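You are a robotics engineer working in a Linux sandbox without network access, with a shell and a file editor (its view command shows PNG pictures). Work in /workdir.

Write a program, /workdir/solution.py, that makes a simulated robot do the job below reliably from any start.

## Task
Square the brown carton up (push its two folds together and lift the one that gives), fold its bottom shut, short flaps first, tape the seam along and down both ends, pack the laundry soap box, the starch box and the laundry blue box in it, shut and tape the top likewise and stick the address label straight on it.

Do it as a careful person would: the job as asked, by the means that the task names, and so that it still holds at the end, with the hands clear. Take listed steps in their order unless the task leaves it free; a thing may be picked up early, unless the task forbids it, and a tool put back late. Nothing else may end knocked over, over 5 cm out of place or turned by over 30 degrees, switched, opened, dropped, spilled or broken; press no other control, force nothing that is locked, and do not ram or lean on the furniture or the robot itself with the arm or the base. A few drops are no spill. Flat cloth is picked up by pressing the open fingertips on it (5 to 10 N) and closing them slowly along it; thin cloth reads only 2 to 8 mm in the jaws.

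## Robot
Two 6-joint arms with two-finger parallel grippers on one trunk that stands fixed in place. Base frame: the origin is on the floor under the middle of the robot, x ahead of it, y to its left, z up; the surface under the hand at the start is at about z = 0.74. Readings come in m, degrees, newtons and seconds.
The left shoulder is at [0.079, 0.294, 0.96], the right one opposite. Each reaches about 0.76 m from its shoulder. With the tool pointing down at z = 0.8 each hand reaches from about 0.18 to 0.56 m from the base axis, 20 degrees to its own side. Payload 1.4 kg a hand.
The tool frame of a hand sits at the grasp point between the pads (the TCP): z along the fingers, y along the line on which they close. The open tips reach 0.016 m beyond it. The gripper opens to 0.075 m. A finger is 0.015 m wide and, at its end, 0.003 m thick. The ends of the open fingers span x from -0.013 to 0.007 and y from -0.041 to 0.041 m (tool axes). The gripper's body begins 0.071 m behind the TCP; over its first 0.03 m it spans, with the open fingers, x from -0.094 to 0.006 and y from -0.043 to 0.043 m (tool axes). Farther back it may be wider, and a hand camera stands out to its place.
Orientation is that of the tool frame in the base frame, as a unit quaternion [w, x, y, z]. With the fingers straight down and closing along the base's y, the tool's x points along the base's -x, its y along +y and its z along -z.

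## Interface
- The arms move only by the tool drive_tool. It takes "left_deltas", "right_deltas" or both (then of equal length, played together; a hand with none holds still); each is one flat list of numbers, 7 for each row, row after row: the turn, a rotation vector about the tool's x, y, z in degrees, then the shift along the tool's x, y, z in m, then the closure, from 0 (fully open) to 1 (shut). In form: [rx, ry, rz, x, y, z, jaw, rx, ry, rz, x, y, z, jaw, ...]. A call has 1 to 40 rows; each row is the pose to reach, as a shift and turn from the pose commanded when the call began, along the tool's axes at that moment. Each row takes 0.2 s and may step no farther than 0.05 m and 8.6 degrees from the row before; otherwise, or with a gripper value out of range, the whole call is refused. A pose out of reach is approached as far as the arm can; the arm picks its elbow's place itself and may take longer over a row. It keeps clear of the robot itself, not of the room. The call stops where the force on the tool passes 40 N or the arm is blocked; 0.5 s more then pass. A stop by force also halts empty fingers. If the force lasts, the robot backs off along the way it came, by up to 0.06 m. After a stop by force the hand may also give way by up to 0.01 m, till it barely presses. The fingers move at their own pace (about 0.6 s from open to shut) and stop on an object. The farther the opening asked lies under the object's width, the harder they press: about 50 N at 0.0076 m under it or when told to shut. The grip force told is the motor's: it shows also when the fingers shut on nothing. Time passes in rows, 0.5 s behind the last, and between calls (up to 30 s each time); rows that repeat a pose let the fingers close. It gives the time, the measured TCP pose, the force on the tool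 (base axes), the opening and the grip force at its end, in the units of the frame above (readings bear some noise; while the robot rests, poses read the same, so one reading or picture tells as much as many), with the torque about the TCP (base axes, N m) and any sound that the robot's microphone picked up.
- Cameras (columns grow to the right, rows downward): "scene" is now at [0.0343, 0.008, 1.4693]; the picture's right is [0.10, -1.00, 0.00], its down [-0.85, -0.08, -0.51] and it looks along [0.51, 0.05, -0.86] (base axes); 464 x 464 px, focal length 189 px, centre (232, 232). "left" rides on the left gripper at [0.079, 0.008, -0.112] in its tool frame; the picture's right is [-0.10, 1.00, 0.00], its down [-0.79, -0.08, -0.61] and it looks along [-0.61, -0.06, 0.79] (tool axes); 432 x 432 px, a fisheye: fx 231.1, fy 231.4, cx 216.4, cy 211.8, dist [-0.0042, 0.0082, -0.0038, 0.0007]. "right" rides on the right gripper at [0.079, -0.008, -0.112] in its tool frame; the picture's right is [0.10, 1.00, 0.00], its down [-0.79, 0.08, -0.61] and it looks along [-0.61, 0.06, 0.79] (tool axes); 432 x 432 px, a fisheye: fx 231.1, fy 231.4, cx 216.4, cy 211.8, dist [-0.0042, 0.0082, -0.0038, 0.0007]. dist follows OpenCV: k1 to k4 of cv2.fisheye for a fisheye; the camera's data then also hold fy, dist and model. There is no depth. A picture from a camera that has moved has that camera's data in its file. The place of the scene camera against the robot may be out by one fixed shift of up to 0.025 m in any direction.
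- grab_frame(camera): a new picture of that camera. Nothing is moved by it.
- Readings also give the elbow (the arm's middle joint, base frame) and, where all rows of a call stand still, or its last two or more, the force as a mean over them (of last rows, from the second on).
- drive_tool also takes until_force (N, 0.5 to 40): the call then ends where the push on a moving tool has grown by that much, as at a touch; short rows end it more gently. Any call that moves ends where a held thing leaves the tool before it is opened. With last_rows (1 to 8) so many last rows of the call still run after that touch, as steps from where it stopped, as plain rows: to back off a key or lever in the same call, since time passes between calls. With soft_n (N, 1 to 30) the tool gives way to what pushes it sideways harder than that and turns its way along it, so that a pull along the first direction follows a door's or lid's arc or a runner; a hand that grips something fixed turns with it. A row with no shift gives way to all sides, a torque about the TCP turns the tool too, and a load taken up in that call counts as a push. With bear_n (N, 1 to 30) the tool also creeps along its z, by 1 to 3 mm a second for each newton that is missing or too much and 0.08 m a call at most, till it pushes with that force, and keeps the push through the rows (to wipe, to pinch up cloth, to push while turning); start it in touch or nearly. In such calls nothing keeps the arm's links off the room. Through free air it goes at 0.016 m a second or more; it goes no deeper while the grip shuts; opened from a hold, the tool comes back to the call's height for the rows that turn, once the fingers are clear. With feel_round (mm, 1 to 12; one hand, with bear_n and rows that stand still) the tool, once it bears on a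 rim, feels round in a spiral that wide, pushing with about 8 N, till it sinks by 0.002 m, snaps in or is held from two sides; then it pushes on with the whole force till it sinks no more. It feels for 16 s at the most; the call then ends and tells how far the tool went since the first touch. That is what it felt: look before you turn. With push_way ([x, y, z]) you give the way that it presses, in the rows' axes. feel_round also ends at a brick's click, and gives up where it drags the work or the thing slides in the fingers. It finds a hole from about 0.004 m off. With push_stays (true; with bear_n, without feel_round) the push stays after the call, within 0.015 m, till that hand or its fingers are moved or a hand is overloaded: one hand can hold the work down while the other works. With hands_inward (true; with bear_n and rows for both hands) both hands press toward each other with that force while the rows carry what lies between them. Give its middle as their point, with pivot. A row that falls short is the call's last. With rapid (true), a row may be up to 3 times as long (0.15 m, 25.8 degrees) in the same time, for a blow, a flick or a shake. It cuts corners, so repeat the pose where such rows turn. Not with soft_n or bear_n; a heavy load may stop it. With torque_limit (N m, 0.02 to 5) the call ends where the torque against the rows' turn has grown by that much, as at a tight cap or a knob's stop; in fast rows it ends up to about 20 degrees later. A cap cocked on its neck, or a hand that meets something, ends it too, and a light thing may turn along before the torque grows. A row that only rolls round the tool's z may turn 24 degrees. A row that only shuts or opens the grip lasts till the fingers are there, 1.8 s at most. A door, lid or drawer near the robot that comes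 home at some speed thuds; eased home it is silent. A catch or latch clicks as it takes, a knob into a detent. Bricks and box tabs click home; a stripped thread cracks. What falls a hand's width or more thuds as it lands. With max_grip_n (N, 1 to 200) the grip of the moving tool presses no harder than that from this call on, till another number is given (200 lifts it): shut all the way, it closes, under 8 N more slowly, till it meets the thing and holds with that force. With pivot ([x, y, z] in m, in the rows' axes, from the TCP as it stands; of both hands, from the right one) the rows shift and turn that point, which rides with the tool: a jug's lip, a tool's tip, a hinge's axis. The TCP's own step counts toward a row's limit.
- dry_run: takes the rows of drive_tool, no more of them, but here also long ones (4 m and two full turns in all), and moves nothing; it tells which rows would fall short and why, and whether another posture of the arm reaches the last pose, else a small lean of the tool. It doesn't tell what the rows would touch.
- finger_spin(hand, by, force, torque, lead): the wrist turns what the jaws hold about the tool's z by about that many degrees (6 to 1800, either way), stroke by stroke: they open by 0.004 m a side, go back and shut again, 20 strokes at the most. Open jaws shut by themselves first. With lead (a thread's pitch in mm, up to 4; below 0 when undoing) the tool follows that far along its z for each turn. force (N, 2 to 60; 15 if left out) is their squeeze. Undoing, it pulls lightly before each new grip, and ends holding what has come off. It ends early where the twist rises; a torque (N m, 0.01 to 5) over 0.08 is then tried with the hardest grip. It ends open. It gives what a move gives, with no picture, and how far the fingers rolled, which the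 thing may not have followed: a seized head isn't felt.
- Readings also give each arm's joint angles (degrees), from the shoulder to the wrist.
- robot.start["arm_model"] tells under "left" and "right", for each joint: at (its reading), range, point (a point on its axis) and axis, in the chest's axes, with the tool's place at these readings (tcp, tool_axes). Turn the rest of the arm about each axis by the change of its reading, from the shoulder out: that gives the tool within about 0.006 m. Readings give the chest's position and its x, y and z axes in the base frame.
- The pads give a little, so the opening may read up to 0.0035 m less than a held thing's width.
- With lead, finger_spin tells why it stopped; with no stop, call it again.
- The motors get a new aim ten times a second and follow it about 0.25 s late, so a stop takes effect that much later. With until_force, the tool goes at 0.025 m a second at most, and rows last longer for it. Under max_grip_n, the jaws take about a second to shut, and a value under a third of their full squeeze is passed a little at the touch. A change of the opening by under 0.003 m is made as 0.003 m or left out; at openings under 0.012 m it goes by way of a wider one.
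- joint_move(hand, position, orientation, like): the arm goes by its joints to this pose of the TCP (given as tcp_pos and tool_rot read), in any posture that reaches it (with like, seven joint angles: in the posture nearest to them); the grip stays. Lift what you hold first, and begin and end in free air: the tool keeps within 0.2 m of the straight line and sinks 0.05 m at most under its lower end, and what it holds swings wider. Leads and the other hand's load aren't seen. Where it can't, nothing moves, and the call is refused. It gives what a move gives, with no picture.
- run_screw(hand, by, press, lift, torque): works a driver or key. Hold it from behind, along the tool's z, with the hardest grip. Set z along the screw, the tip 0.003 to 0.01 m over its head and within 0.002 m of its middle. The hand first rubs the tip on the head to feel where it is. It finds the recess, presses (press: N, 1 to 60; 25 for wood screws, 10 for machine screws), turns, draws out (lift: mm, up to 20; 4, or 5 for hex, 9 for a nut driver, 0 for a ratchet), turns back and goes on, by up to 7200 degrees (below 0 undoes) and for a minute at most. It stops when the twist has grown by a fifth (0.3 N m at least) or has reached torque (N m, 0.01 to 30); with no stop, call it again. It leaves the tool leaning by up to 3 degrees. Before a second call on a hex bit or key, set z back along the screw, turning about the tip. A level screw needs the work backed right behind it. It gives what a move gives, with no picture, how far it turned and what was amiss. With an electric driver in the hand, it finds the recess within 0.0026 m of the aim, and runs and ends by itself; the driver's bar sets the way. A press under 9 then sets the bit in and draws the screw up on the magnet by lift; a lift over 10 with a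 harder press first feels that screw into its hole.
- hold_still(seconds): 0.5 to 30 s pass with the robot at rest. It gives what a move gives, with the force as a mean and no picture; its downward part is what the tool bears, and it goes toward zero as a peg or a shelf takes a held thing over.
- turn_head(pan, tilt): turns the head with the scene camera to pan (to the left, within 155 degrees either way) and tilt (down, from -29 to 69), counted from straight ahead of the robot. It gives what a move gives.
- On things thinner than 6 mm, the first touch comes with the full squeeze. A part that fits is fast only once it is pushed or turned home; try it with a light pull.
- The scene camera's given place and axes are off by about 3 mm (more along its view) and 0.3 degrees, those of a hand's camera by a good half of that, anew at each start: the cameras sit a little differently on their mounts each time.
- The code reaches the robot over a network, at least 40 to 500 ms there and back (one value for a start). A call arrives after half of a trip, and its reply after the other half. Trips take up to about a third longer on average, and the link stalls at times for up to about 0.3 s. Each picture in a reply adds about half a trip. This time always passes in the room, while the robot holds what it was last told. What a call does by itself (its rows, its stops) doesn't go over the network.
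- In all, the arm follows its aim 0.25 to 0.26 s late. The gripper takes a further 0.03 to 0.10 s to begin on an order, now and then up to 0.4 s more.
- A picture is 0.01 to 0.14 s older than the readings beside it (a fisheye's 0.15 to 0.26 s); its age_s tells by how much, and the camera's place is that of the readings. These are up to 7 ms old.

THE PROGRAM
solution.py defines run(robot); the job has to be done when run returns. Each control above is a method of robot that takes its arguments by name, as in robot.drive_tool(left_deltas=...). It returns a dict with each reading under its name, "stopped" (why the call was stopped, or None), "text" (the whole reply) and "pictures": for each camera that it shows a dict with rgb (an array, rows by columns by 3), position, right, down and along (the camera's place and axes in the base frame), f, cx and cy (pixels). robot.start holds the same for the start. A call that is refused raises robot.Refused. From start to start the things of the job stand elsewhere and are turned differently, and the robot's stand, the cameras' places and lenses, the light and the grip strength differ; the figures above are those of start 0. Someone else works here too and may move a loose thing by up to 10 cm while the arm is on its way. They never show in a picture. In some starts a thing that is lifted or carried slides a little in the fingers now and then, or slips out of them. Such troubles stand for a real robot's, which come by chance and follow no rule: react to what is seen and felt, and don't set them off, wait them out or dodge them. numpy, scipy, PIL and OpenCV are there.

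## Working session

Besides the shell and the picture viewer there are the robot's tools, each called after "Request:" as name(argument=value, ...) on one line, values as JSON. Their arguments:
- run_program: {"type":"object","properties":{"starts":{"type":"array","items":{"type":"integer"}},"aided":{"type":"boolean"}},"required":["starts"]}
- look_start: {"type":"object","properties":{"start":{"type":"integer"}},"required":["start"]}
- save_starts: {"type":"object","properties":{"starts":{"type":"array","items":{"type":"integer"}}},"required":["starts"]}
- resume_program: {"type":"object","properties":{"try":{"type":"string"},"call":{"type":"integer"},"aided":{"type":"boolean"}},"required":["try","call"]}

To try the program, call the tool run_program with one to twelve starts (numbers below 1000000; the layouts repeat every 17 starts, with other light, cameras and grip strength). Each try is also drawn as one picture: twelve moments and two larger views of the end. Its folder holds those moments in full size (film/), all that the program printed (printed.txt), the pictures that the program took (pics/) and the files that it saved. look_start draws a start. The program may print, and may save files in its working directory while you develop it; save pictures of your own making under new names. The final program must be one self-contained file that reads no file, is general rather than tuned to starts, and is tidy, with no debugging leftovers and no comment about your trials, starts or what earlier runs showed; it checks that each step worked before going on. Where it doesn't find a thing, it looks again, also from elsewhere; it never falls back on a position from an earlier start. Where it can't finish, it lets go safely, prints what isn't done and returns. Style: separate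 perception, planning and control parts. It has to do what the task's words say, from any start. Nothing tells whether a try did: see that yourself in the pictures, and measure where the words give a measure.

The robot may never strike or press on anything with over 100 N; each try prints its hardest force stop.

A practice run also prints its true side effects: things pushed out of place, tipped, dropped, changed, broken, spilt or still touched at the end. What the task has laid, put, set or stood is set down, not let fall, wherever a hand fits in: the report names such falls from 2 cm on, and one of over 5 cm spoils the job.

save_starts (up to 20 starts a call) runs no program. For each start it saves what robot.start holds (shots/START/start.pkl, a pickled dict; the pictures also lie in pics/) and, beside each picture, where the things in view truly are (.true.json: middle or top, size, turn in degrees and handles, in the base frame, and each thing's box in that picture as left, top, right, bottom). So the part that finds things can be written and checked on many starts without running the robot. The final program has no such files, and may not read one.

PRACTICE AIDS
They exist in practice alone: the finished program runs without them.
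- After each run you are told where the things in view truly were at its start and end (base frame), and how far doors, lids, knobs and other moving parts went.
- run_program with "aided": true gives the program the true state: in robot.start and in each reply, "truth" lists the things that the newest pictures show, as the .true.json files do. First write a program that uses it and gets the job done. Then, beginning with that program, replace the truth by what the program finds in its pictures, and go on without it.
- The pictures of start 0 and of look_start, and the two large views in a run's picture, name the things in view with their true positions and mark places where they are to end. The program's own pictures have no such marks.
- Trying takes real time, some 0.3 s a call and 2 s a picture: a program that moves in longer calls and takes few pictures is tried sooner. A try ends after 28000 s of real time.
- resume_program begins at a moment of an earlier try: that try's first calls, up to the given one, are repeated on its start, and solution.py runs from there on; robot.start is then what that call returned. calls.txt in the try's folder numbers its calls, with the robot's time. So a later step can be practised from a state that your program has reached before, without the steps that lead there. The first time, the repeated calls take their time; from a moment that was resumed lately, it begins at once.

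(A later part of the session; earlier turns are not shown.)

```bash
cd /workdir && wc -l lib/*.py && cat lib/70_job.py
```

```text
   146 lib/10_geometry.py
   151 lib/20_arm.py
   254 lib/30_things.py
   340 lib/40_perception.py
   173 lib/45_scene.py
   146 lib/50_planning.py
   504 lib/52_moves.py
   104 lib/54_places.py
   158 lib/60_control.py
   692 lib/70_job.py
   105 lib/99_dev.py
  2773 total


# ============================================================================
# The job
# ============================================================================

HEAD_POSES = ((-10, 50), (-40, 52), (25, 52), (-10, 66))
OVERBEND = 137   # the carton is pushed so far past square that it springs back to square
SQUARE_ENOUGH = 70   # from here on the folded flaps pull it square
FOLD_FORCE = ((2.5, 7), (3.5, 11), (5, 15), (7, 18), (10, 18), (15, 16), (21, 12.5), (30, 9), (45, 8.5))   # the carton's angle and the push
BOX_GRIP, LOOSENING = 25, (36, 27, 20, 14, 10)
TRIES = 5

# The way of the gun's roller in the seam's frame: x, z, the gun's lean, and the push along x and z
TAPE_ON = ((0.135, -0.04, 12, 0, 0), (0.128, -0.04, 11, 0, 0), (0.116, -0.04, 10, -4, 0), (0.116, -0.04, 10, -7, 0), (0.116, -0.026, 10, -7, 0),
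           (0.116, -0.012, 10, -6, 0), (0.116, 0, 10, -3, 0), (0.114, 0.018, 11, -1, 0), (0.102, 0.018, 12, 0, 0), (0.09, 0.016, 13, 0, 0),
           (0.085, 0.012, 13, 0, -5), (0.07, 0.012, 15, 0, -8), (0.05, 0.012, 17, 0, -10), (0.025, 0.012, 19, 0, -10))
TAPE_ALONG = ((0, 0.012, 25, 0, -10), (-0.025, 0.012, 30, 0, -10), (-0.048, 0.012, 35, 0, -10), (-0.066, 0.012, 40, 0, -9), (-0.08, 0.012, 44, 0, -7),
              (-0.09, 0.012, 47, 0, -5))
TAPE_DOWN = ((-0.098, 0.012, 50, 0, -3), (-0.106, 0.013, 53, 0, -1), (-0.116, 0.01, 56, 0, 0), (-0.121, 0, 57, 0, 0), (-0.119, -0.008, 57, 1, 0),
             (-0.116, -0.01, 57, 4, 0), (-0.116, -0.025, 56, 5, 0), (-0.116, -0.04, 55, 5, 0), (-0.116, -0.055, 53, 5, 0))
TAPE_CUT = ((-0.116, -0.06, 48, 5, 0), (-0.117, -0.06, 42, 5, 0), (-0.12, -0.06, 36, 6, 0), (-0.123, -0.06, 30, 6, 0))


class Job:
    def __init__(self, robot):
        self.scene = Scene(robot.start)
        self.hands = Hands(robot, self.scene)
        self.gun_rest = self.work_pose = self.labelling = None

    # ---- Looking ----

    def park(self, *arms):
        for arm in sorted(arms, key=lambda arm: -arm.side * arm.pose.p[1]):
            pose = Pose((0.12, 0.52 * arm.side, 1.0), pointing(60 * arm.side, 0))
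            if arm.pose.gap(pose)[0] > 0.04:
                self.hands.travel(arm, pose)

    def close_view(self, arms, target, azimuth, elevation, distance):
        """A view of a point through the camera of one of the arms, and that arm."""
        choice = plan_view(self.scene, arms, target, azimuth, elevation, distance)
        self.park(*(other for other in self.scene.arms if other is not choice.arm))
        self.hands.travel(choice.arm, choice.plan, 0)
        return self.hands.picture(choice.arm), choice.arm

    def look_inside(self):
        scene = self.scene
        scene.note_contents(*self.close_view(scene.arms, scene.carton.pose.p, yaw_of(seam_of(scene.carton, TOP).x) + 180, 82, 0.3))

    def survey(self, wanted, fallen=False, spared=()):
        """Finds things afresh with the arms out of the way; for those that are not seen the head turns and the hands go to look.

        Things that can be `spared` for now may stay out of sight.
        """
        scene, hands = self.scene, self.hands
        self.park(*scene.arms)
        for pan, tilt in HEAD_POSES:
            hands.call("turn_head", pan=pan, tilt=tilt)
            wanted = scene.discover(hands.picture(), None, wanted, fallen)
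            if not wanted:
                break
        hands.call("turn_head", pan=HEAD_POSES[0][0], tilt=HEAD_POSES[0][1])
        wanted = [thing for thing in wanted if thing not in (scene.leaflet, *spared)]
        if wanted and scene.carton.found and scene.carton.upper_end() == TOP:
            self.look_inside()
            wanted = [thing for thing in wanted if thing not in scene.boxes or not thing.packed]
        for y in (0.1, -0.2, 0.4, -0.5):
            if wanted:
                wanted = scene.discover(*self.close_view(scene.arms, vec(0.45, y, TABLE_Z), 180, 75, 0.42), wanted, fallen)
        if wanted:
            raise Failed("can't find the " + " and the ".join(thing.name for thing in wanted), wanted[0])

    def sight(self, thing, arm=None, doubt=0.005, least=0.45):
        """Looks at a thing through an arm's camera or the scene camera, and makes sure that it is where it should be."""
        for scale in (1, 2.5):
            self.scene.belief.loosen(thing, scale * (0.7 * GRIPPED if thing.holder else RESTING * doubt))
            count, share = self.hands.look(arm)[thing]
            if count >= 10 and share >= least:
                return
        raise Failed(f"the {thing.name} is not where it should be", thing)

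    # ---- Mishaps ----

    def let_go(self, arm):
        """Puts down what a hand still holds, and takes the hand away."""
        scene, hands = self.scene, self.hands
        for thing in scene.held_by(arm):
            if arm.opening > 0.012:
                hands.travel(arm, thing.rest.shifted(0.06 * Z) * thing.local.inv())
                self.lower(thing, thing.rest, 0.02)
            else:
                scene.put(thing, thing.rest, 0.01)
                thing.found = False
        if hands.jaw[arm] < arm.opening - 0.001:
            hands.grip(arm, arm.opening + 0.015)
            hands.move(arm, arm.pose.backed(0.055), until_force=20)
        if scene.carton.found and Room(scene.carton.hull()).gap(arm.body()[:TIPS]) < 0.02:
            with suppress(Failed):
                hands.move(arm, arm.pose.shifted(0.07 * Z), until_force=20)
        for away in (arm.pose.backed(0.04), arm.pose.backed(0.04).shifted(0.06 * Z)):
            try:
                return self.park(arm)
            except Failed:
                hands.move(arm, away, until_force=20)
        self.park(arm)

    def recover(self, doubted):
        """Frees the hands and makes out how things now lie, above all the one in doubt."""
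        scene = self.scene
        self.hands.wait(1)
        for arm in sorted(scene.arms, key=lambda arm: len(scene.held_by(arm))):
            self.let_go(arm)
        for thing in scene.things():
            scene.belief.loosen(thing, RESTING * 0.003)
        seen = self.hands.look()
        loose = [thing for thing in scene.marks if thing is not scene.leaflet and not (thing in scene.boxes and thing.packed)]
        scene.guesses = {thing: [] for thing in loose if thing is doubted}
        strays = [thing for thing in loose if not thing.found or (seen[thing][1] < 0.5 and (seen[thing][0] > 15 or thing is doubted))]
        if strays:
            self.survey(strays, fallen=True, spared=[box for box in scene.boxes if box is not doubted])
        for thing in [thing for thing in scene.guesses if thing.found]:
            count, share = scene.reconsider(*self.close_view(scene.arms, thing.pose.p, 180, 60, 0.34 if thing is scene.carton else 0.24), thing)
            if count < 10 or share < 0.4:
                thing.found = False
                raise Failed(f"can't make out how the {thing.name} lies", thing)
        if scene.gun.overturned:
            self.turn_gun_over()
        self.park(*scene.arms)

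    def attempt(self, step):
        mishap = None
        for _ in range(TRIES):
            try:
                if mishap:
                    self.recover(mishap.thing or self.scene.carton)
                return step()
            except Failed as failure:
                print(f"Mishap: {failure}")
                SPY.say('MISHAP', failure)  # DEV
                mishap = failure
        raise mishap

    # ---- Taking and putting ----

    def take(self, arm, thing, grip, width, force):
        hands = self.hands
        hands.travel(arm, (thing.pose * grip).backed(0.07), min(width + 0.03, FULL_OPENING))
        self.sight(thing, arm, 0.012)
        hands.move(arm, (thing.pose * grip).backed(0.035), speed=0.12)
        self.sight(thing, arm)
        hands.settle({arm: (thing.pose * grip).backed(0.03)}, 0.003)
        hands.move(arm, thing.pose * grip)
        hands.settle({arm: thing.pose * grip}, 0.003)
        hands.grip(arm, 0, force)
        if abs(arm.opening - width) > 0.005:
            raise Failed(f"the hand has not got hold of the {thing.name}", thing)
        self.scene.hold(thing, arm)
        hands.move(arm, arm.pose.shifted(0.06 * Z))
        self.sight(thing, arm)

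    def lower(self, thing, pose, clearance):
        """Sets a held thing down at `pose` from above, and lets go of it."""
        arm, hands = thing.holder, self.hands
        grip = thing.local.inv()
        hands.move(arm, pose.shifted(0.012 * Z) * grip)
        hands.settle({arm: pose.shifted(0.012 * Z) * grip}, 0.003)
        hands.touch(arm, pose.shifted(-0.008 * Z) * grip)
        self.scene.put(thing, pose, 0.005)
        hands.grip(arm, arm.opening + clearance)
        hands.move(arm, (pose * grip).backed(0.07), speed=0.12)

    def set_down(self, thing, pose):
        arm = thing.holder
        self.hands.travel(arm, pose.shifted(0.05 * Z) * thing.local.inv())
        self.sight(thing, arm)
        self.lower(thing, pose, 0.025)
        self.sight(thing, arm)

    def feel_table(self, poses, level):
        """Sets shut fingertips on the table below {arm: pose}; returns how far over `level` each seems to stand there."""
        def height(pose):
            return pose(TIP_CORNERS)[:, 2].min() - level

        poses = {arm: pose.shifted(-height(pose) * Z) for arm, pose in poses.items()}
        self.hands.settle({arm: pose.shifted(0.005 * Z) for arm, pose in poses.items()}, 0.002)
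        for arm, pose in poses.items():
            self.hands.touch(arm, pose.shifted(-0.007 * Z))
        heights = {arm: np.clip(height(arm.pose), -0.004, 0.004) for arm in poses}
        self.hands.follow({arm: [pose.shifted((heights[arm] + 0.006) * Z)] for arm, pose in poses.items()})
        return heights

    def pinch_flap(self, arm):
        if self.hands.jaw[arm] > 0:
            self.hands.grip(arm, 0)
        if not 0.0012 < arm.opening < 0.008:
            raise Failed("the hand has not got hold of the flap")

    def take_flap(self, arm, pinching):
        """Pinches a flap of the standing carton in the pose that `pinching` gives from what is then known."""
        hands = self.hands
        hands.travel(arm, pinching().backed(0.05), 0.04)
        self.sight(self.scene.carton, arm, 0.01)
        hands.settle({arm: pinching().backed(0.035)}, 0.003)
        hands.move(arm, pinching())
        hands.settle({arm: pinching()}, 0.002)
        self.pinch_flap(arm)

    def move_gun(self, goals):
        gun = self.scene.gun
        choice = plan_gun_move(self.scene, goals)
        grip, goal = choice.plan
        self.take(choice.arm, gun, grip, HANDLE.size[1], FULL_GRIP)
        self.set_down(gun, goal)

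    def turn_gun_over(self):
        scene, hands, gun, right = self.scene, self.hands, self.scene.gun, self.scene.right
        flip = plan_gun_flip(scene).plan
        if flip.start.gap(gun.pose)[0] > 0.001:
            self.move_gun([(0, flip.start)])
        self.take(right, gun, flip.grip, HANDLE.size[1], FULL_GRIP)
        hands.travel(right, flip.high)
        for force in (*LOOSENING, FULL_GRIP):
            hands.grip(right, 0, force)
        gun.put(right.pose * flip.new_grip.inv(), right)
        gun.overturned, gun.rest = False, flip.goal
        scene.belief.renew(gun, 2 * GRIPPED)
        self.sight(gun, right)
        self.set_down(gun, flip.goal)

    # ---- The steps ----

    def find_things(self):
        self.survey(list(self.scene.marks))

    def make_room(self):
        for box in self.scene.boxes:
            if norm(box.pose.p[:2] - WORK_PLACE) < ELBOW_ROOM:
                self.carry(box, plan_clearing(self.scene, box))
        self.ready_gun()

    def ready_gun(self):
        """The gun goes to a place beside the work, turned so that it can be taken the right way round for taping."""
        self.move_gun(gun_rests(self.scene))
        self.gun_rest = self.scene.gun.pose

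    def square(self):
        scene, hands, carton = self.scene, self.hands, self.scene.carton
        left, right = scene.arms
        if carton.square > SQUARE_ENOUGH:
            return
        *choices, shift = plan_squaring(scene, OVERBEND)
        at, ground = {choice.arm: choice.plan for choice in choices}, dict.fromkeys(scene.arms, 0.0)
        start = FLAT if carton.square < 10 else carton.square

        def stop(arm, angle, force, up=0.0, down=0.0):
            """The left finger stays low till the carton gives; the right one closes the gap to it."""
            low = at[left](angle, 0.002, ground[left] + np.interp(angle, (15, 28, 75, 90), (0.0005, 0.009, 0.009, 0.003)))
            high = at[right](angle, -0.006, ground[right] + up)
            way = unit(low[1] - high[1])
            if arm is left:
                return Stop(low[0], loads=[(-min(force, 18) * way * (1, 1, 0) - force / 4 * (angle < 12) * Z, low[1])])
            return Stop(high[0], loads=[(force * way - down * Z, high[1])])

        def push(*stages):
            """Returns how far apart the fingertips then are."""
            hands.follow({arm: [stop(arm, *stage) for stage in stages] for arm in scene.arms}, speed=0.06, spin=15)
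            SPY.say('push', stages[-1], *(np.round(1000 * (arm.pose(TIP) - at[arm](stages[-1][0])[0](TIP)) @ carton.pose.R) for arm in scene.arms))  # DEV
            return norm(left.pose(TIP) - right.pose(TIP))

        def open_up(effort, up):
            """Pushes the folds of the flat carton together; tells whether it has given."""
            hands.follow({arm: [at[arm](FLAT, 0.012, 0.012)[0]] for arm in scene.arms})
            for arm in scene.arms:
                self.sight(carton, arm, 0.003)
            ground.update(self.feel_table({arm: at[arm](FLAT, 0.012)[0] for arm in scene.arms}, carton.pose.p[2] - carton.height))
            hands.settle({left: at[left](FLAT, 0.004, ground[left] + 0.003)[0], right: at[right](FLAT, 0.006, ground[right] + up)[0]}, 0.0012)
            span = push((FLAT, 0, up), (FLAT, 4, up))
            stages = [(angle, effort * force, up) for angle, force in FOLD_FORCE]
            if span - push(*stages[:3]) < 0.015 and span - push(*stages[3:5]) < 0.03 and span - push(*stages[5:]) > 0.012:
                return True
            push((20, 5, up), (FLAT, 5, up + 0.004), (FLAT, 0, up + 0.004))
            hands.follow({arm: [at[arm](FLAT, 0.008, 0.012)[0]] for arm in scene.arms})
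            return False

        def bend(angle, down):
            return stop(right, angle, max(0, 3 - abs(angle - 92) / 10), 0, down)

        for arm in scene.arms:
            hands.travel(arm, at[arm](start, 0.015, 0.045)[0], 0)
            self.sight(carton, arm, 0.012)
        if start > FLAT:
            hands.settle({arm: at[arm](start, 0.015, 0.009 * (arm is left))[0] for arm in scene.arms}, 0.002)
< truncated lines 306-420 >
...ight, holding.plan(0.09), FULL_OPENING)
            self.sight(carton, right)
            hands.move(right, holding.plan(0.04))
            hands.settle({right: holding.plan(0.035)}, 0.002)
            hands.move(right, *(Stop(holding.plan(up), loads=[(-force * Z, holding.plan(up)(TIP))]) for up, force in ((0.015, 3), (0, 9))), speed=0.05)
            self.bend_flap(at, end, first, np.linspace(start, HALF_SHUT, 4)[1:], 4)
            hands.move(right, holding.plan(0.02), holding.plan(0.09))
        last = first_pinch.values["last"]
        self.bend_flap(at, end, first, np.linspace(max(start, HALF_SHUT), last, 4)[1:], 4)
        for wall in SHORT_WALLS:
            scene.expect(carton.slot(end, wall), 88, 3)
        hands.travel(right, pressing.plan(last, 0.035)[0], 0)
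        self.sight(carton, right)
        hands.settle({right: pressing.plan(last, 0.015)[0]}, 0.003)
        hands.move(right, pressed(last), speed=0.05)
        hands.follow({left: [Stop(at(last), 0.012)], right: [pressed(last + 4)]}, speed=0.02)
        SPY.say('pressed at', np.round(1000 * (carton.pose * carton.hinge(end, first)).inv()(right.pose(TIP + 0.007 * X))), round(1000 * PRESS_ARM * sin(last + 4)))  # DEV
        if (carton.pose * carton.hinge(end, first)).inv()(right.pose(TIP))[1] < 0.022:
            raise Failed("the finger has slid off the first long flap")
        hands.move(left, at(last).backed(0.05))
        hands.move(right, pressed((last + 89) / 2), pressed(89), speed=0.05)
        scene.expect(carton.slot(end, first), 88, 3)
        at, stood = second_pinch.plan, carton.pose
        self.take_flap(left, lambda: at(carton.angle(end, second)))
        if stood.gap(carton.pose)[0] > 0.025:
            raise Failed("the carton has slid away under the first long flap")
        start = carton.angle(end, second)
        self.bend_flap(at, end, second, [*np.linspace(start, second_pinch.values["last"], 6)[1:], 60, HALF_SHUT], 2)
        hands.move(right, *(pressing.plan(angle, up)[0] for angle, up in ((75, 0), (55, 0.003), (HALF_SHUT, 0.04))))
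        way = [carton.pose.toward(self.work_pose, t) * carton.pose.inv() * at(HALF_SHUT) for t in (0.25, 0.5, 0.75, 1)]
        hands.move(left, *way, spin=20)
        hands.grip(left, 0.02)
        hands.move(left, way[-1].backed(0.05), speed=0.12)
        scene.put(carton, self.work_pose, 0.006)
        for wall, angle in ((first, 51), (second, 34)):
            scene.expect(carton.slot(end, wall), angle, 7)
        self.sight(carton, left, least=0.6)
        if not within_span(carton, end):
            raise Failed("the long flaps have not stayed folded")

    def press_seam(self, end):
        scene, hands, carton = self.scene, self.hands, self.scene.carton
        left, at = scene.left, plan_pincer(scene, end).plan
        hands.travel(left, at(0, 0.035)[0], FULL_OPENING)
        self.sight(carton, left, 0.01)
        hands.settle({left: at(0, 0.02)[0]}, 0.002)
        stops = []
        for progress in np.linspace(0, 1, 6):
            pose, point, opening = at(progress)
            stops.append(Stop(pose, opening, [(-24 * progress * Z, point)]))
        hands.move(left, *stops, speed=0.04)
        for wall in range(4):
            scene.expect(carton.slot(end, wall), 90, 2)
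        scene.reshape(90, 1)
        self.sight(carton, left, 0.004)

    def roll(self, end, way, fix):
        """Takes the gun's roller along a way. `fix` is the shift that keeps it on that way where it doesn't press."""
        scene, hands, gun = self.scene, self.hands, self.scene.gun
        for x, z, lean, *push in way:
            seam, force = seam_of(scene.carton, end), vec(push[0], 0, push[1])
            pose = gun_at(seam, x, z, lean).shifted(seam.R @ fix)
            with suppress(Failed):
                hands.move(scene.right, Stop(pose * gun.local.inv(), loads=[(seam.R @ force, pose(ROLLER))]), speed=0.04, spin=20)
            if scene.right.opening < 0.012:
                raise Failed("the tape gun has slipped out of the hand", gun)
            if "snap" in hands.heard:
                return True
            scene.belief.loosen(gun, 0.15 * GRIPPED)
            hands.look(scene.right)
            error = vec(x, 0, z) - seam_of(scene.carton, end).inv()(gun.pose(ROLLER))
            free = (np.abs(force) < 2.5) | (X * error * force > 0)
            fix[:] = np.clip(fix + 0.6 * error * free, -0.02, 0.02)
            SPY.roller((x, z, lean), scene, end, fix)  # DEV
        return False

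    def lay_tape(self, end):
        scene, hands, carton, gun = self.scene, self.hands, self.scene.carton, self.scene.gun
        left, right = scene.arms
        if min(carton.angle(end, wall) for wall in LONG_WALLS) < 55:
            self.centre(end)
        if not within_span(carton, end):
            self.fold_long(end)
        if right.margin(gun.pose * TAPING_GRIP, (gun.pose * TAPING_GRIP).backed(0.07)) < 2:
            self.ready_gun()
        self.take(right, gun, TAPING_GRIP, HANDLE.size[1], FULL_GRIP)
        self.press_seam(end)
        hands.travel(right, gun_at(seam_of(carton, end), *GUN_KEYS[0]).shifted(0.02 * seam_of(carton, end).x) * gun.local.inv())
        self.sight(gun, right)
        fix = np.zeros(3)
        self.roll(end, TAPE_ON, fix)
        hands.move(left, left.pose.shifted(0.03 * Z), left.pose.shifted(0.03 * Z).backed(0.04))
        anchor = plan_anchor(scene, end).plan
        hands.travel(left, anchor.shifted(0.03 * Z), 0)
        hands.move(left, anchor, Stop(anchor, loads=[(-14 * Z, anchor(TIP))]), speed=0.04)
        if not self.roll(end, TAPE_ALONG + TAPE_DOWN + TAPE_CUT, fix):
            raise Failed("the tape has not been cut")
        carton.taped.add(end)
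        away = gun.pose.shifted(-0.03 * seam_of(carton, end).x)
        hands.move(right, away * gun.local.inv())
        hands.move(left, anchor.shifted(0.012 * Z))
        self.park(left)
        self.set_down(gun, self.gun_rest)

    def tape(self, end):
        scene, carton = self.scene, self.scene.carton
        if end not in carton.taped:
            self.lay_tape(end)
        for wall in LONG_WALLS:
            scene.expect(carton.slot(end, wall), 87, 10)
        self.sight(carton, None, 0.01)
        if min(carton.angle(end, wall) for wall in LONG_WALLS) < 75:
            carton.taped.remove(end)
            raise Failed("the tape doesn't hold the flaps")
        for wall in range(4):
            scene.expect(carton.slot(end, wall), 90, 0.3)
        for arm in scene.arms:
            seam = seam_of(carton, end)
            view, _ = self.close_view([arm], seam(vec(-arm.side * LENGTH / 2, 0, -0.02)), yaw_of(-arm.side * seam.x), 35, 0.2)
            scene.absorb(view, arm)
            if taped_share(view, seam_of(carton, end), -arm.side) < 0.5:
                carton.taped.remove(end)
                raise Failed("the tape doesn't go down an end")
        self.park(*scene.arms)

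    def lay_over(self):
        """Lays the carton with its taped bottom up on a side."""
        scene, hands, carton = self.scene, self.hands, self.scene.carton
        if carton.upper_end() != BOTTOM:
            return
        way, choices = plan_squeeze(scene)
        at = {choice.arm: choice.plan for choice in choices}
        for arm in scene.arms:
            hands.travel(arm, at[arm](0, 0.03), 0)
            self.sight(carton, arm, 0.008)
        way[0], last = carton.pose, len(way) - 1
        hands.settle({arm: at[arm](0, 0.012) for arm in at}, 0.002)

        def held(arm, index):
            tip = at[arm](index)(TIP)
            return Stop(at[arm](index), loads=[(9 * unit(at[arm](index, -0.01)(TIP) - tip) + 0.4 * Z, tip)])

        hands.follow({arm: [at[arm](0), held(arm, 0)] for arm in at}, speed=0.04)
        hands.follow({arm: [held(arm, index) for index in range(1, last + 1)] for arm in at}, speed=0.06, spin=20)
        hands.follow({arm: [at[arm](last), at[arm](last, 0.03)] for arm in at}, speed=0.05)
        scene.put(carton, way[last], 0.012)
        self.park(*scene.arms)
        self.sight(carton)

    def carry(self, box, choice):
        self.park(*(other for other in self.scene.arms if other is not choice.arm))
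        self.take(choice.arm, box, choice.plan.grip, choice.plan.width, BOX_GRIP)
        self.set_down(box, choice.plan.goal())

    def pack(self, box):
        scene, hands, carton = self.scene, self.hands, self.scene.carton
        if box.packed:
            return
        if not box.found:
            raise Failed(f"the {box.name} is out of sight", box)
        self.centre(TOP)
        for worst in (plan_packing(scene, box, None).cost + 10, 35):
            if plan_packing(scene, box, box.pose).cost > worst:
                self.carry(box, plan_handing_on(scene, box))
        arm, carry = scene.right, need(plan_packing(scene, box, box.pose), f"pack the {box.name}").plan

        def at(t):
            return carry.above().toward(carry.goal(), t) * grip

        self.park(scene.left)
        self.take(arm, box, carry.grip, carry.width, BOX_GRIP)
        hands.travel(arm, carry.above() * box.local.inv())
        self.sight(carton, arm, 0.01)
        grip = box.local.inv()
        hands.move(arm, at(0.25), at(0.5), speed=0.1)
        self.sight(box, arm)
        grip = box.local.inv()
        hands.settle({arm: at(0.5)}, 0.002)
        hands.move(arm, at(0.75), at(1), speed=0.06)
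        hands.grip(arm, arm.opening + 0.008)
        scene.put(box, Pose((*box.pose.p[:2], TABLE_Z + 2 * CARD + box.height), rot(Z, yaw_of(box.pose.x))), 0.005)
        hands.move(arm, *map(at, (0.75, 0.5, 0.25, 0)), speed=0.12)
        box.found = False
        scene.note_contents(hands.picture(arm), arm)
        if not box.packed:
            raise Failed(f"the {box.name} is not in the carton", box)

    def peel_label(self):
        scene, hands, feeder, left = self.scene, self.hands, self.scene.feeder, self.scene.left
        self.labelling = plan_label(scene).plan

        def taking(*shift):
            return feeder.pose * LABEL.pose * Pose(shift) * self.labelling.grip

        self.park(scene.right)
        hands.travel(left, taking(0, -0.04, 0), 0.026)
        self.sight(feeder, left, 0.012)
        hands.settle({left: taking(0, -0.025, 0)}, 0.002)
        self.sight(feeder, left, 0.002)
        hands.move(left, taking(0, 0, 0), speed=0.04)
        hands.settle({left: taking(0, 0, 0)}, 0.0015)
        hands.grip(left, 0)
        hands.move(left, *(taking(0, y, z) for y, z in ((-0.005, 0.01), (-0.02, 0.03), (-0.05, 0.06), (-0.03, 0.14))), speed=0.03)
        view = hands.picture(left)
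        scene.absorb(view, left)
        if white_patch(view, feeder.pose * LABEL.pose, LABEL.size)[0] > LABEL_AREA / 2:
            raise Failed("the label has stayed on the feeder", feeder)
        scene.empty_feeder()

    def label_place(self):
        return seam_of(self.scene.carton, TOP) * self.labelling.place

    def lay_label(self):
        """The label clings to the left hand, so the right one holds it down while that lets go."""
        scene, hands = self.scene, self.hands
        left, right = scene.arms

        def laying(*shift):
            return self.label_place() * Pose(shift, rot(Z, -self.labelling.twist)) * self.labelling.grip

        hands.travel(left, laying(0, 0.008, 0.08))
        self.sight(scene.carton, left, 0.008)
        hands.settle({left: laying(0, 0.008, 0.07)}, 0.0015)
        hands.move(left, *(laying(0, y, z) for y, z in ((0.007, 0.045), (0.003, 0.025), (0, 0.01), (0, 0))), speed=0.03)
        press = plan_label_press(scene, self.label_place(), left.body()).plan
        hands.travel(right, press.shifted(0.03 * Z), 0)
        hands.move(right, press, Stop(press, loads=[(-7 * Z, press(TIP))]), speed=0.04)
        hands.move(left, Stop(laying(0, 0, 0.004), 0.014), speed=0.01)
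        hands.move(left, laying(0, -0.03, 0.004), laying(0, -0.05, 0.05), speed=0.04)
        hands.move(right, press.shifted(0.02 * Z))
        self.park(left)

    def press_label(self):
        scene, hands, right = self.scene, self.hands, self.scene.right
        press = plan_label_press(scene, self.label_place(), scene.left.body()).plan
        hands.travel(right, press.shifted(0.02 * Z), 0)
        dabs = []
        for x, y in ((0, 0), (-0.022, -0.04), (0.022, -0.04), (0.022, 0.04), (-0.022, 0.04)):
            dab = tip_on(self.label_place()(vec(x, y, 0)), press.R)
            dabs += [dab.shifted(0.02 * Z), Stop(dab, loads=[(-6 * Z, dab(TIP))]), dab.shifted(0.02 * Z)]
        hands.move(right, *dabs)
        view, _ = self.close_view([right], self.label_place().p, 200, 80, 0.26)
        scene.absorb(view, right)
        area, skew = white_patch(view, seam_of(scene.carton, TOP), (LENGTH, WIDTH))
        print(f"The label covers {area / LABEL_AREA:.0%} of its size on the carton and is {abs(skew):.1f} degrees off straight.")
        if area < 0.8 * LABEL_AREA or abs(skew) > 8:
            raise Failed("the label doesn't lie flat and straight on the carton")

    def put_gun_back(self):
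        if self.scene.gun.home:
            self.move_gun([(0, self.scene.gun.home)])
        self.park(*self.scene.arms)

    def steps(self):
        def shutting(end, name):
            return [*((f"fold a short flap of the {name}", partial(self.fold_short, end, wall)) for wall in SHORT_WALLS),
                    (f"fold the long flaps of the {name}", partial(self.fold_long, end)), (f"tape the {name}", partial(self.tape, end))]

        return [("find the things", self.find_things), ("make room for the work", self.make_room), ("square the carton up", self.square),
                ("stand the carton bottom up", partial(self.stand_up, BOTTOM)), *shutting(BOTTOM, "bottom"),
                ("lay the carton over", self.lay_over), ("stand the carton top up", partial(self.stand_up, TOP)),
                *((f"pack the {box.name}", partial(self.pack, box)) for box in self.scene.boxes), *shutting(TOP, "top"),
                ("take the label", self.peel_label), ("stick the label on", self.lay_label), ("press the label down", self.press_label),
                ("put the tape gun back", self.put_gun_back)]

    def give_up(self):
        """Lets go of everything, puts the tape gun back if that can be done, and takes the hands away."""
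        for action in (*(partial(self.let_go, arm) for arm in self.scene.arms), partial(self.attempt, self.put_gun_back)):
            try:
                action()
            except Exception as failure:
                print(f"While clearing up: {failure}")


def run(robot):
    job = Job(robot)
    steps = job.steps()
    for index, (name, step) in enumerate(steps):
        try:
            job.attempt(step)
        except Exception as failure:
            print(f"Could not {name}: {failure}.")
            job.give_up()
            print("Not done: " + "; ".join(name for name, _ in steps[index:]) + ".")
            return
    print("The carton is packed, taped and labelled.")
```

```bash
cd /workdir && sed -n 300,425p lib/70_job.py
```

```text
        returns = [bend(angle, 2) for angle in np.linspace(OVERBEND - 10, 95, 5)]
        returns += [at[right](88, -0.002)[0], at[right](80, 0.04, 0.03)[0]]
        scene.put(carton, carton.pose * Pose(shift + 0.005 * X), 0.008)
        scene.expect(SQUARE, 92, 4)
        self.park(left)
        hands.move(right, *bends, speed=0.07, spin=12)
        hands.move(right, *returns, speed=0.07, spin=12)
        scene.expect(SQUARE, 80, 7)
        self.sight(carton, None, 0.01)
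        if carton.square < SQUARE_ENOUGH:
            raise Failed("the carton is not square")

    def stand_up(self, end):
        """Stands the lying carton up at the place of work, with that end up."""
        scene, hands, carton = self.scene, self.hands, self.scene.carton
        if carton.upper_end() == end:
            return
        self.lay_over()
        if carton.upper_end():
            raise Failed("the carton stands on the wrong end")
        self.square()
        choice = plan_work_place(scene, end, plan_turn)
        arm, turn, wall = choice.arm, choice.plan, upper_wall(carton)
        self.park(*(other for other in scene.arms if other is not arm))
        hands.travel(arm, turn.entry(FLAP + 0.025)[0], FULL_OPENING)
        self.sight(carton, arm, 0.012)
        hands.settle({arm: turn.entry(FLAP + 0.02)[0]}, 0.003)
        hands.move(arm, turn.entry()[0])
        hands.move(arm, Stop(turn.entry()[1], 0.02), speed=0.04)
        self.pinch_flap(arm)
        self.work_pose = turn.goal
        hands.move(arm, *turn.poses[:-1], turn.poses[-1].shifted(0.012 * Z), speed=0.1)
        hands.touch(arm, turn.poses[-1].shifted(-0.005 * Z))
        scene.put(carton, turn.goal, 0.012)
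        scene.expect(carton.slot(end, wall), -5, 6)
        scene.expect(SQUARE, carton.square, 8 if end == BOTTOM else 0.5)
        hands.grip(arm, 0.03)
        hands.move(arm, turn.poses[-1].backed(0.03).shifted(0.045 * Z), speed=0.12)
        self.park(arm)
        self.sight(carton)

    def centre(self, end):
        """Brings the carton back to the place of work if it has strayed or fallen from there."""
        scene, hands, carton = self.scene, self.hands, self.scene.carton
        self.stand_up(end)
        goal = self.work_pose = min((self.work_pose.turned(rot(Z, flip)) for flip in (0, 180)), key=lambda pose: pose.gap(carton.pose)[1])
        if np.all(np.less(goal.gap(carton.pose), (0.035, 12))):
            return
        choice = plan_sliding(scene, end, goal)
        arm, at = choice.arm, choice.plan
        self.park(*(other for other in scene.arms if other is not arm))
        self.take_flap(arm, lambda: at(0))
        way = [at(share) for share in np.linspace(0, 1, 6)]
        hands.move(arm, *(pose.shifted(0.004 * Z) for pose in way), way[-1], speed=0.06, spin=20)
        hands.grip(arm, 0.02)
        hands.move(arm, way[-1].backed(0.05), speed=0.12)
        scene.put(carton, goal, 0.01)
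        self.sight(carton, arm)

    def fold_short(self, end, wall):
        scene, hands, carton = self.scene, self.hands, self.scene.carton
        self.centre(end)
        choice = plan_stroke(scene, end, wall)
        arm, at = choice.arm, choice.plan
        self.park(*(other for other in scene.arms if other is not arm))
        angles = [angle for angle in STROKE[:None if end == BOTTOM else -2] if angle > carton.angle(end, wall) - 15]
        hands.travel(arm, at(angles[0])[0].shifted(0.025 * Z), 0)
        self.sight(carton, arm, 0.01)
        hands.settle({arm: at(angles[0])[0].shifted(0.015 * Z)}, 0.003)
        hands.move(arm, *(Stop(pose, loads=[load]) for pose, load in map(at, angles)), speed=0.06, spin=20)
        hands.move(arm, *(at(angle)[0].shifted(up * Z) for angle, up in ((90, 0.005), (60, 0.02), (50, 0.06))), speed=0.1)
        scene.expect(carton.slot(end, wall), 70, 10)
        scene.reshape(np.clip(carton.square, 87, 93), 3 if end == BOTTOM else 0.5)
        self.sight(carton, arm, 0.015)
        if carton.angle(end, wall) < 55:
            raise Failed("a short flap has not stayed folded")

    def bend_flap(self, at, end, wall, angles, down):
        """The pinching hand folds a long flap, and presses down so that the carton doesn't tip."""
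        carton, stops = self.scene.carton, []
        for angle in angles:
            flap = carton.pose * carton.flap(end, wall, angle)
            force = flap.y * crease_moment(wall, angle) / 0.056
            stops.append(Stop(at(angle), loads=[(force, flap(0.056 * Z)), (-force, flap.p), (-down * (0.1 + angle / 80) * Z, (flap.p + at(angle).p) / 2)]))
        self.hands.move(self.scene.left, *stops, spin=25)
        self.pinch_flap(self.scene.left)
        self.scene.expect(carton.slot(end, wall), angles[-1], 3)

    def fold_long(self, end):
        """The first long flap is folded over the held short ones and then held down while the second is folded."""
        scene, hands, carton = self.scene, self.hands, self.scene.carton
        left, right = scene.arms
        self.centre(end)
        first, second = long_walls(carton)
        first_pinch, second_pinch, holding, pressing = plan_long_flaps(scene, end)

        def pressed(angle):
            """The push leans half way to the flap's normal, so that neither the finger nor the carton slides."""
            pose, point = pressing.plan(angle)
            way = (carton.pose * carton.flap(end, first, 45 + angle / 2)).y
            return Stop(pose, loads=[(1.25 * crease_moment(first, angle) / PRESS_ARM * way, point)])

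        self.park(right)
        at = first_pinch.plan
        self.take_flap(left, lambda: at(carton.angle(end, first)))
        start = carton.angle(end, first)
        if max(start, carton.angle(end, second)) < 20:
            hands.travel(right, holding.plan(0.09), FULL_OPENING)
            self.sight(carton, right)
            hands.move(right, holding.plan(0.04))
            hands.settle({right: holding.plan(0.035)}, 0.002)
            hands.move(right, *(Stop(holding.plan(up), loads=[(-force * Z, holding.plan(up)(TIP))]) for up, force in ((0.015, 3), (0, 9))), speed=0.05)
            self.bend_flap(at, end, first, np.linspace(start, HALF_SHUT, 4)[1:], 4)
            hands.move(right, holding.plan(0.02), holding.plan(0.09))
        last = first_pinch.values["last"]
        self.bend_flap(at, end, first, np.linspace(max(start, HALF_SHUT), last, 4)[1:], 4)
        for wall in SHORT_WALLS:
            scene.expect(carton.slot(end, wall), 88, 3)
        hands.travel(right, pressing.plan(last, 0.035)[0], 0)
        self.sight(carton, right)
        hands.settle({right: pressing.plan(last, 0.015)[0]}, 0.003)
        hands.move(right, pressed(last), speed=0.05)
        hands.follow({left: [Stop(at(last), 0.012)], right: [pressed(last + 4)]}, speed=0.02)
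        SPY.say('pressed at', np.round(1000 * (carton.pose * carton.hinge(end, first)).inv()(right.pose(TIP + 0.007 * X))), round(1000 * PRESS_ARM * sin(last + 4)))  # DEV
        if (carton.pose * carton.hinge(end, first)).inv()(right.pose(TIP))[1] < 0.022:
            raise Failed("the finger has slid off the first long flap")
```

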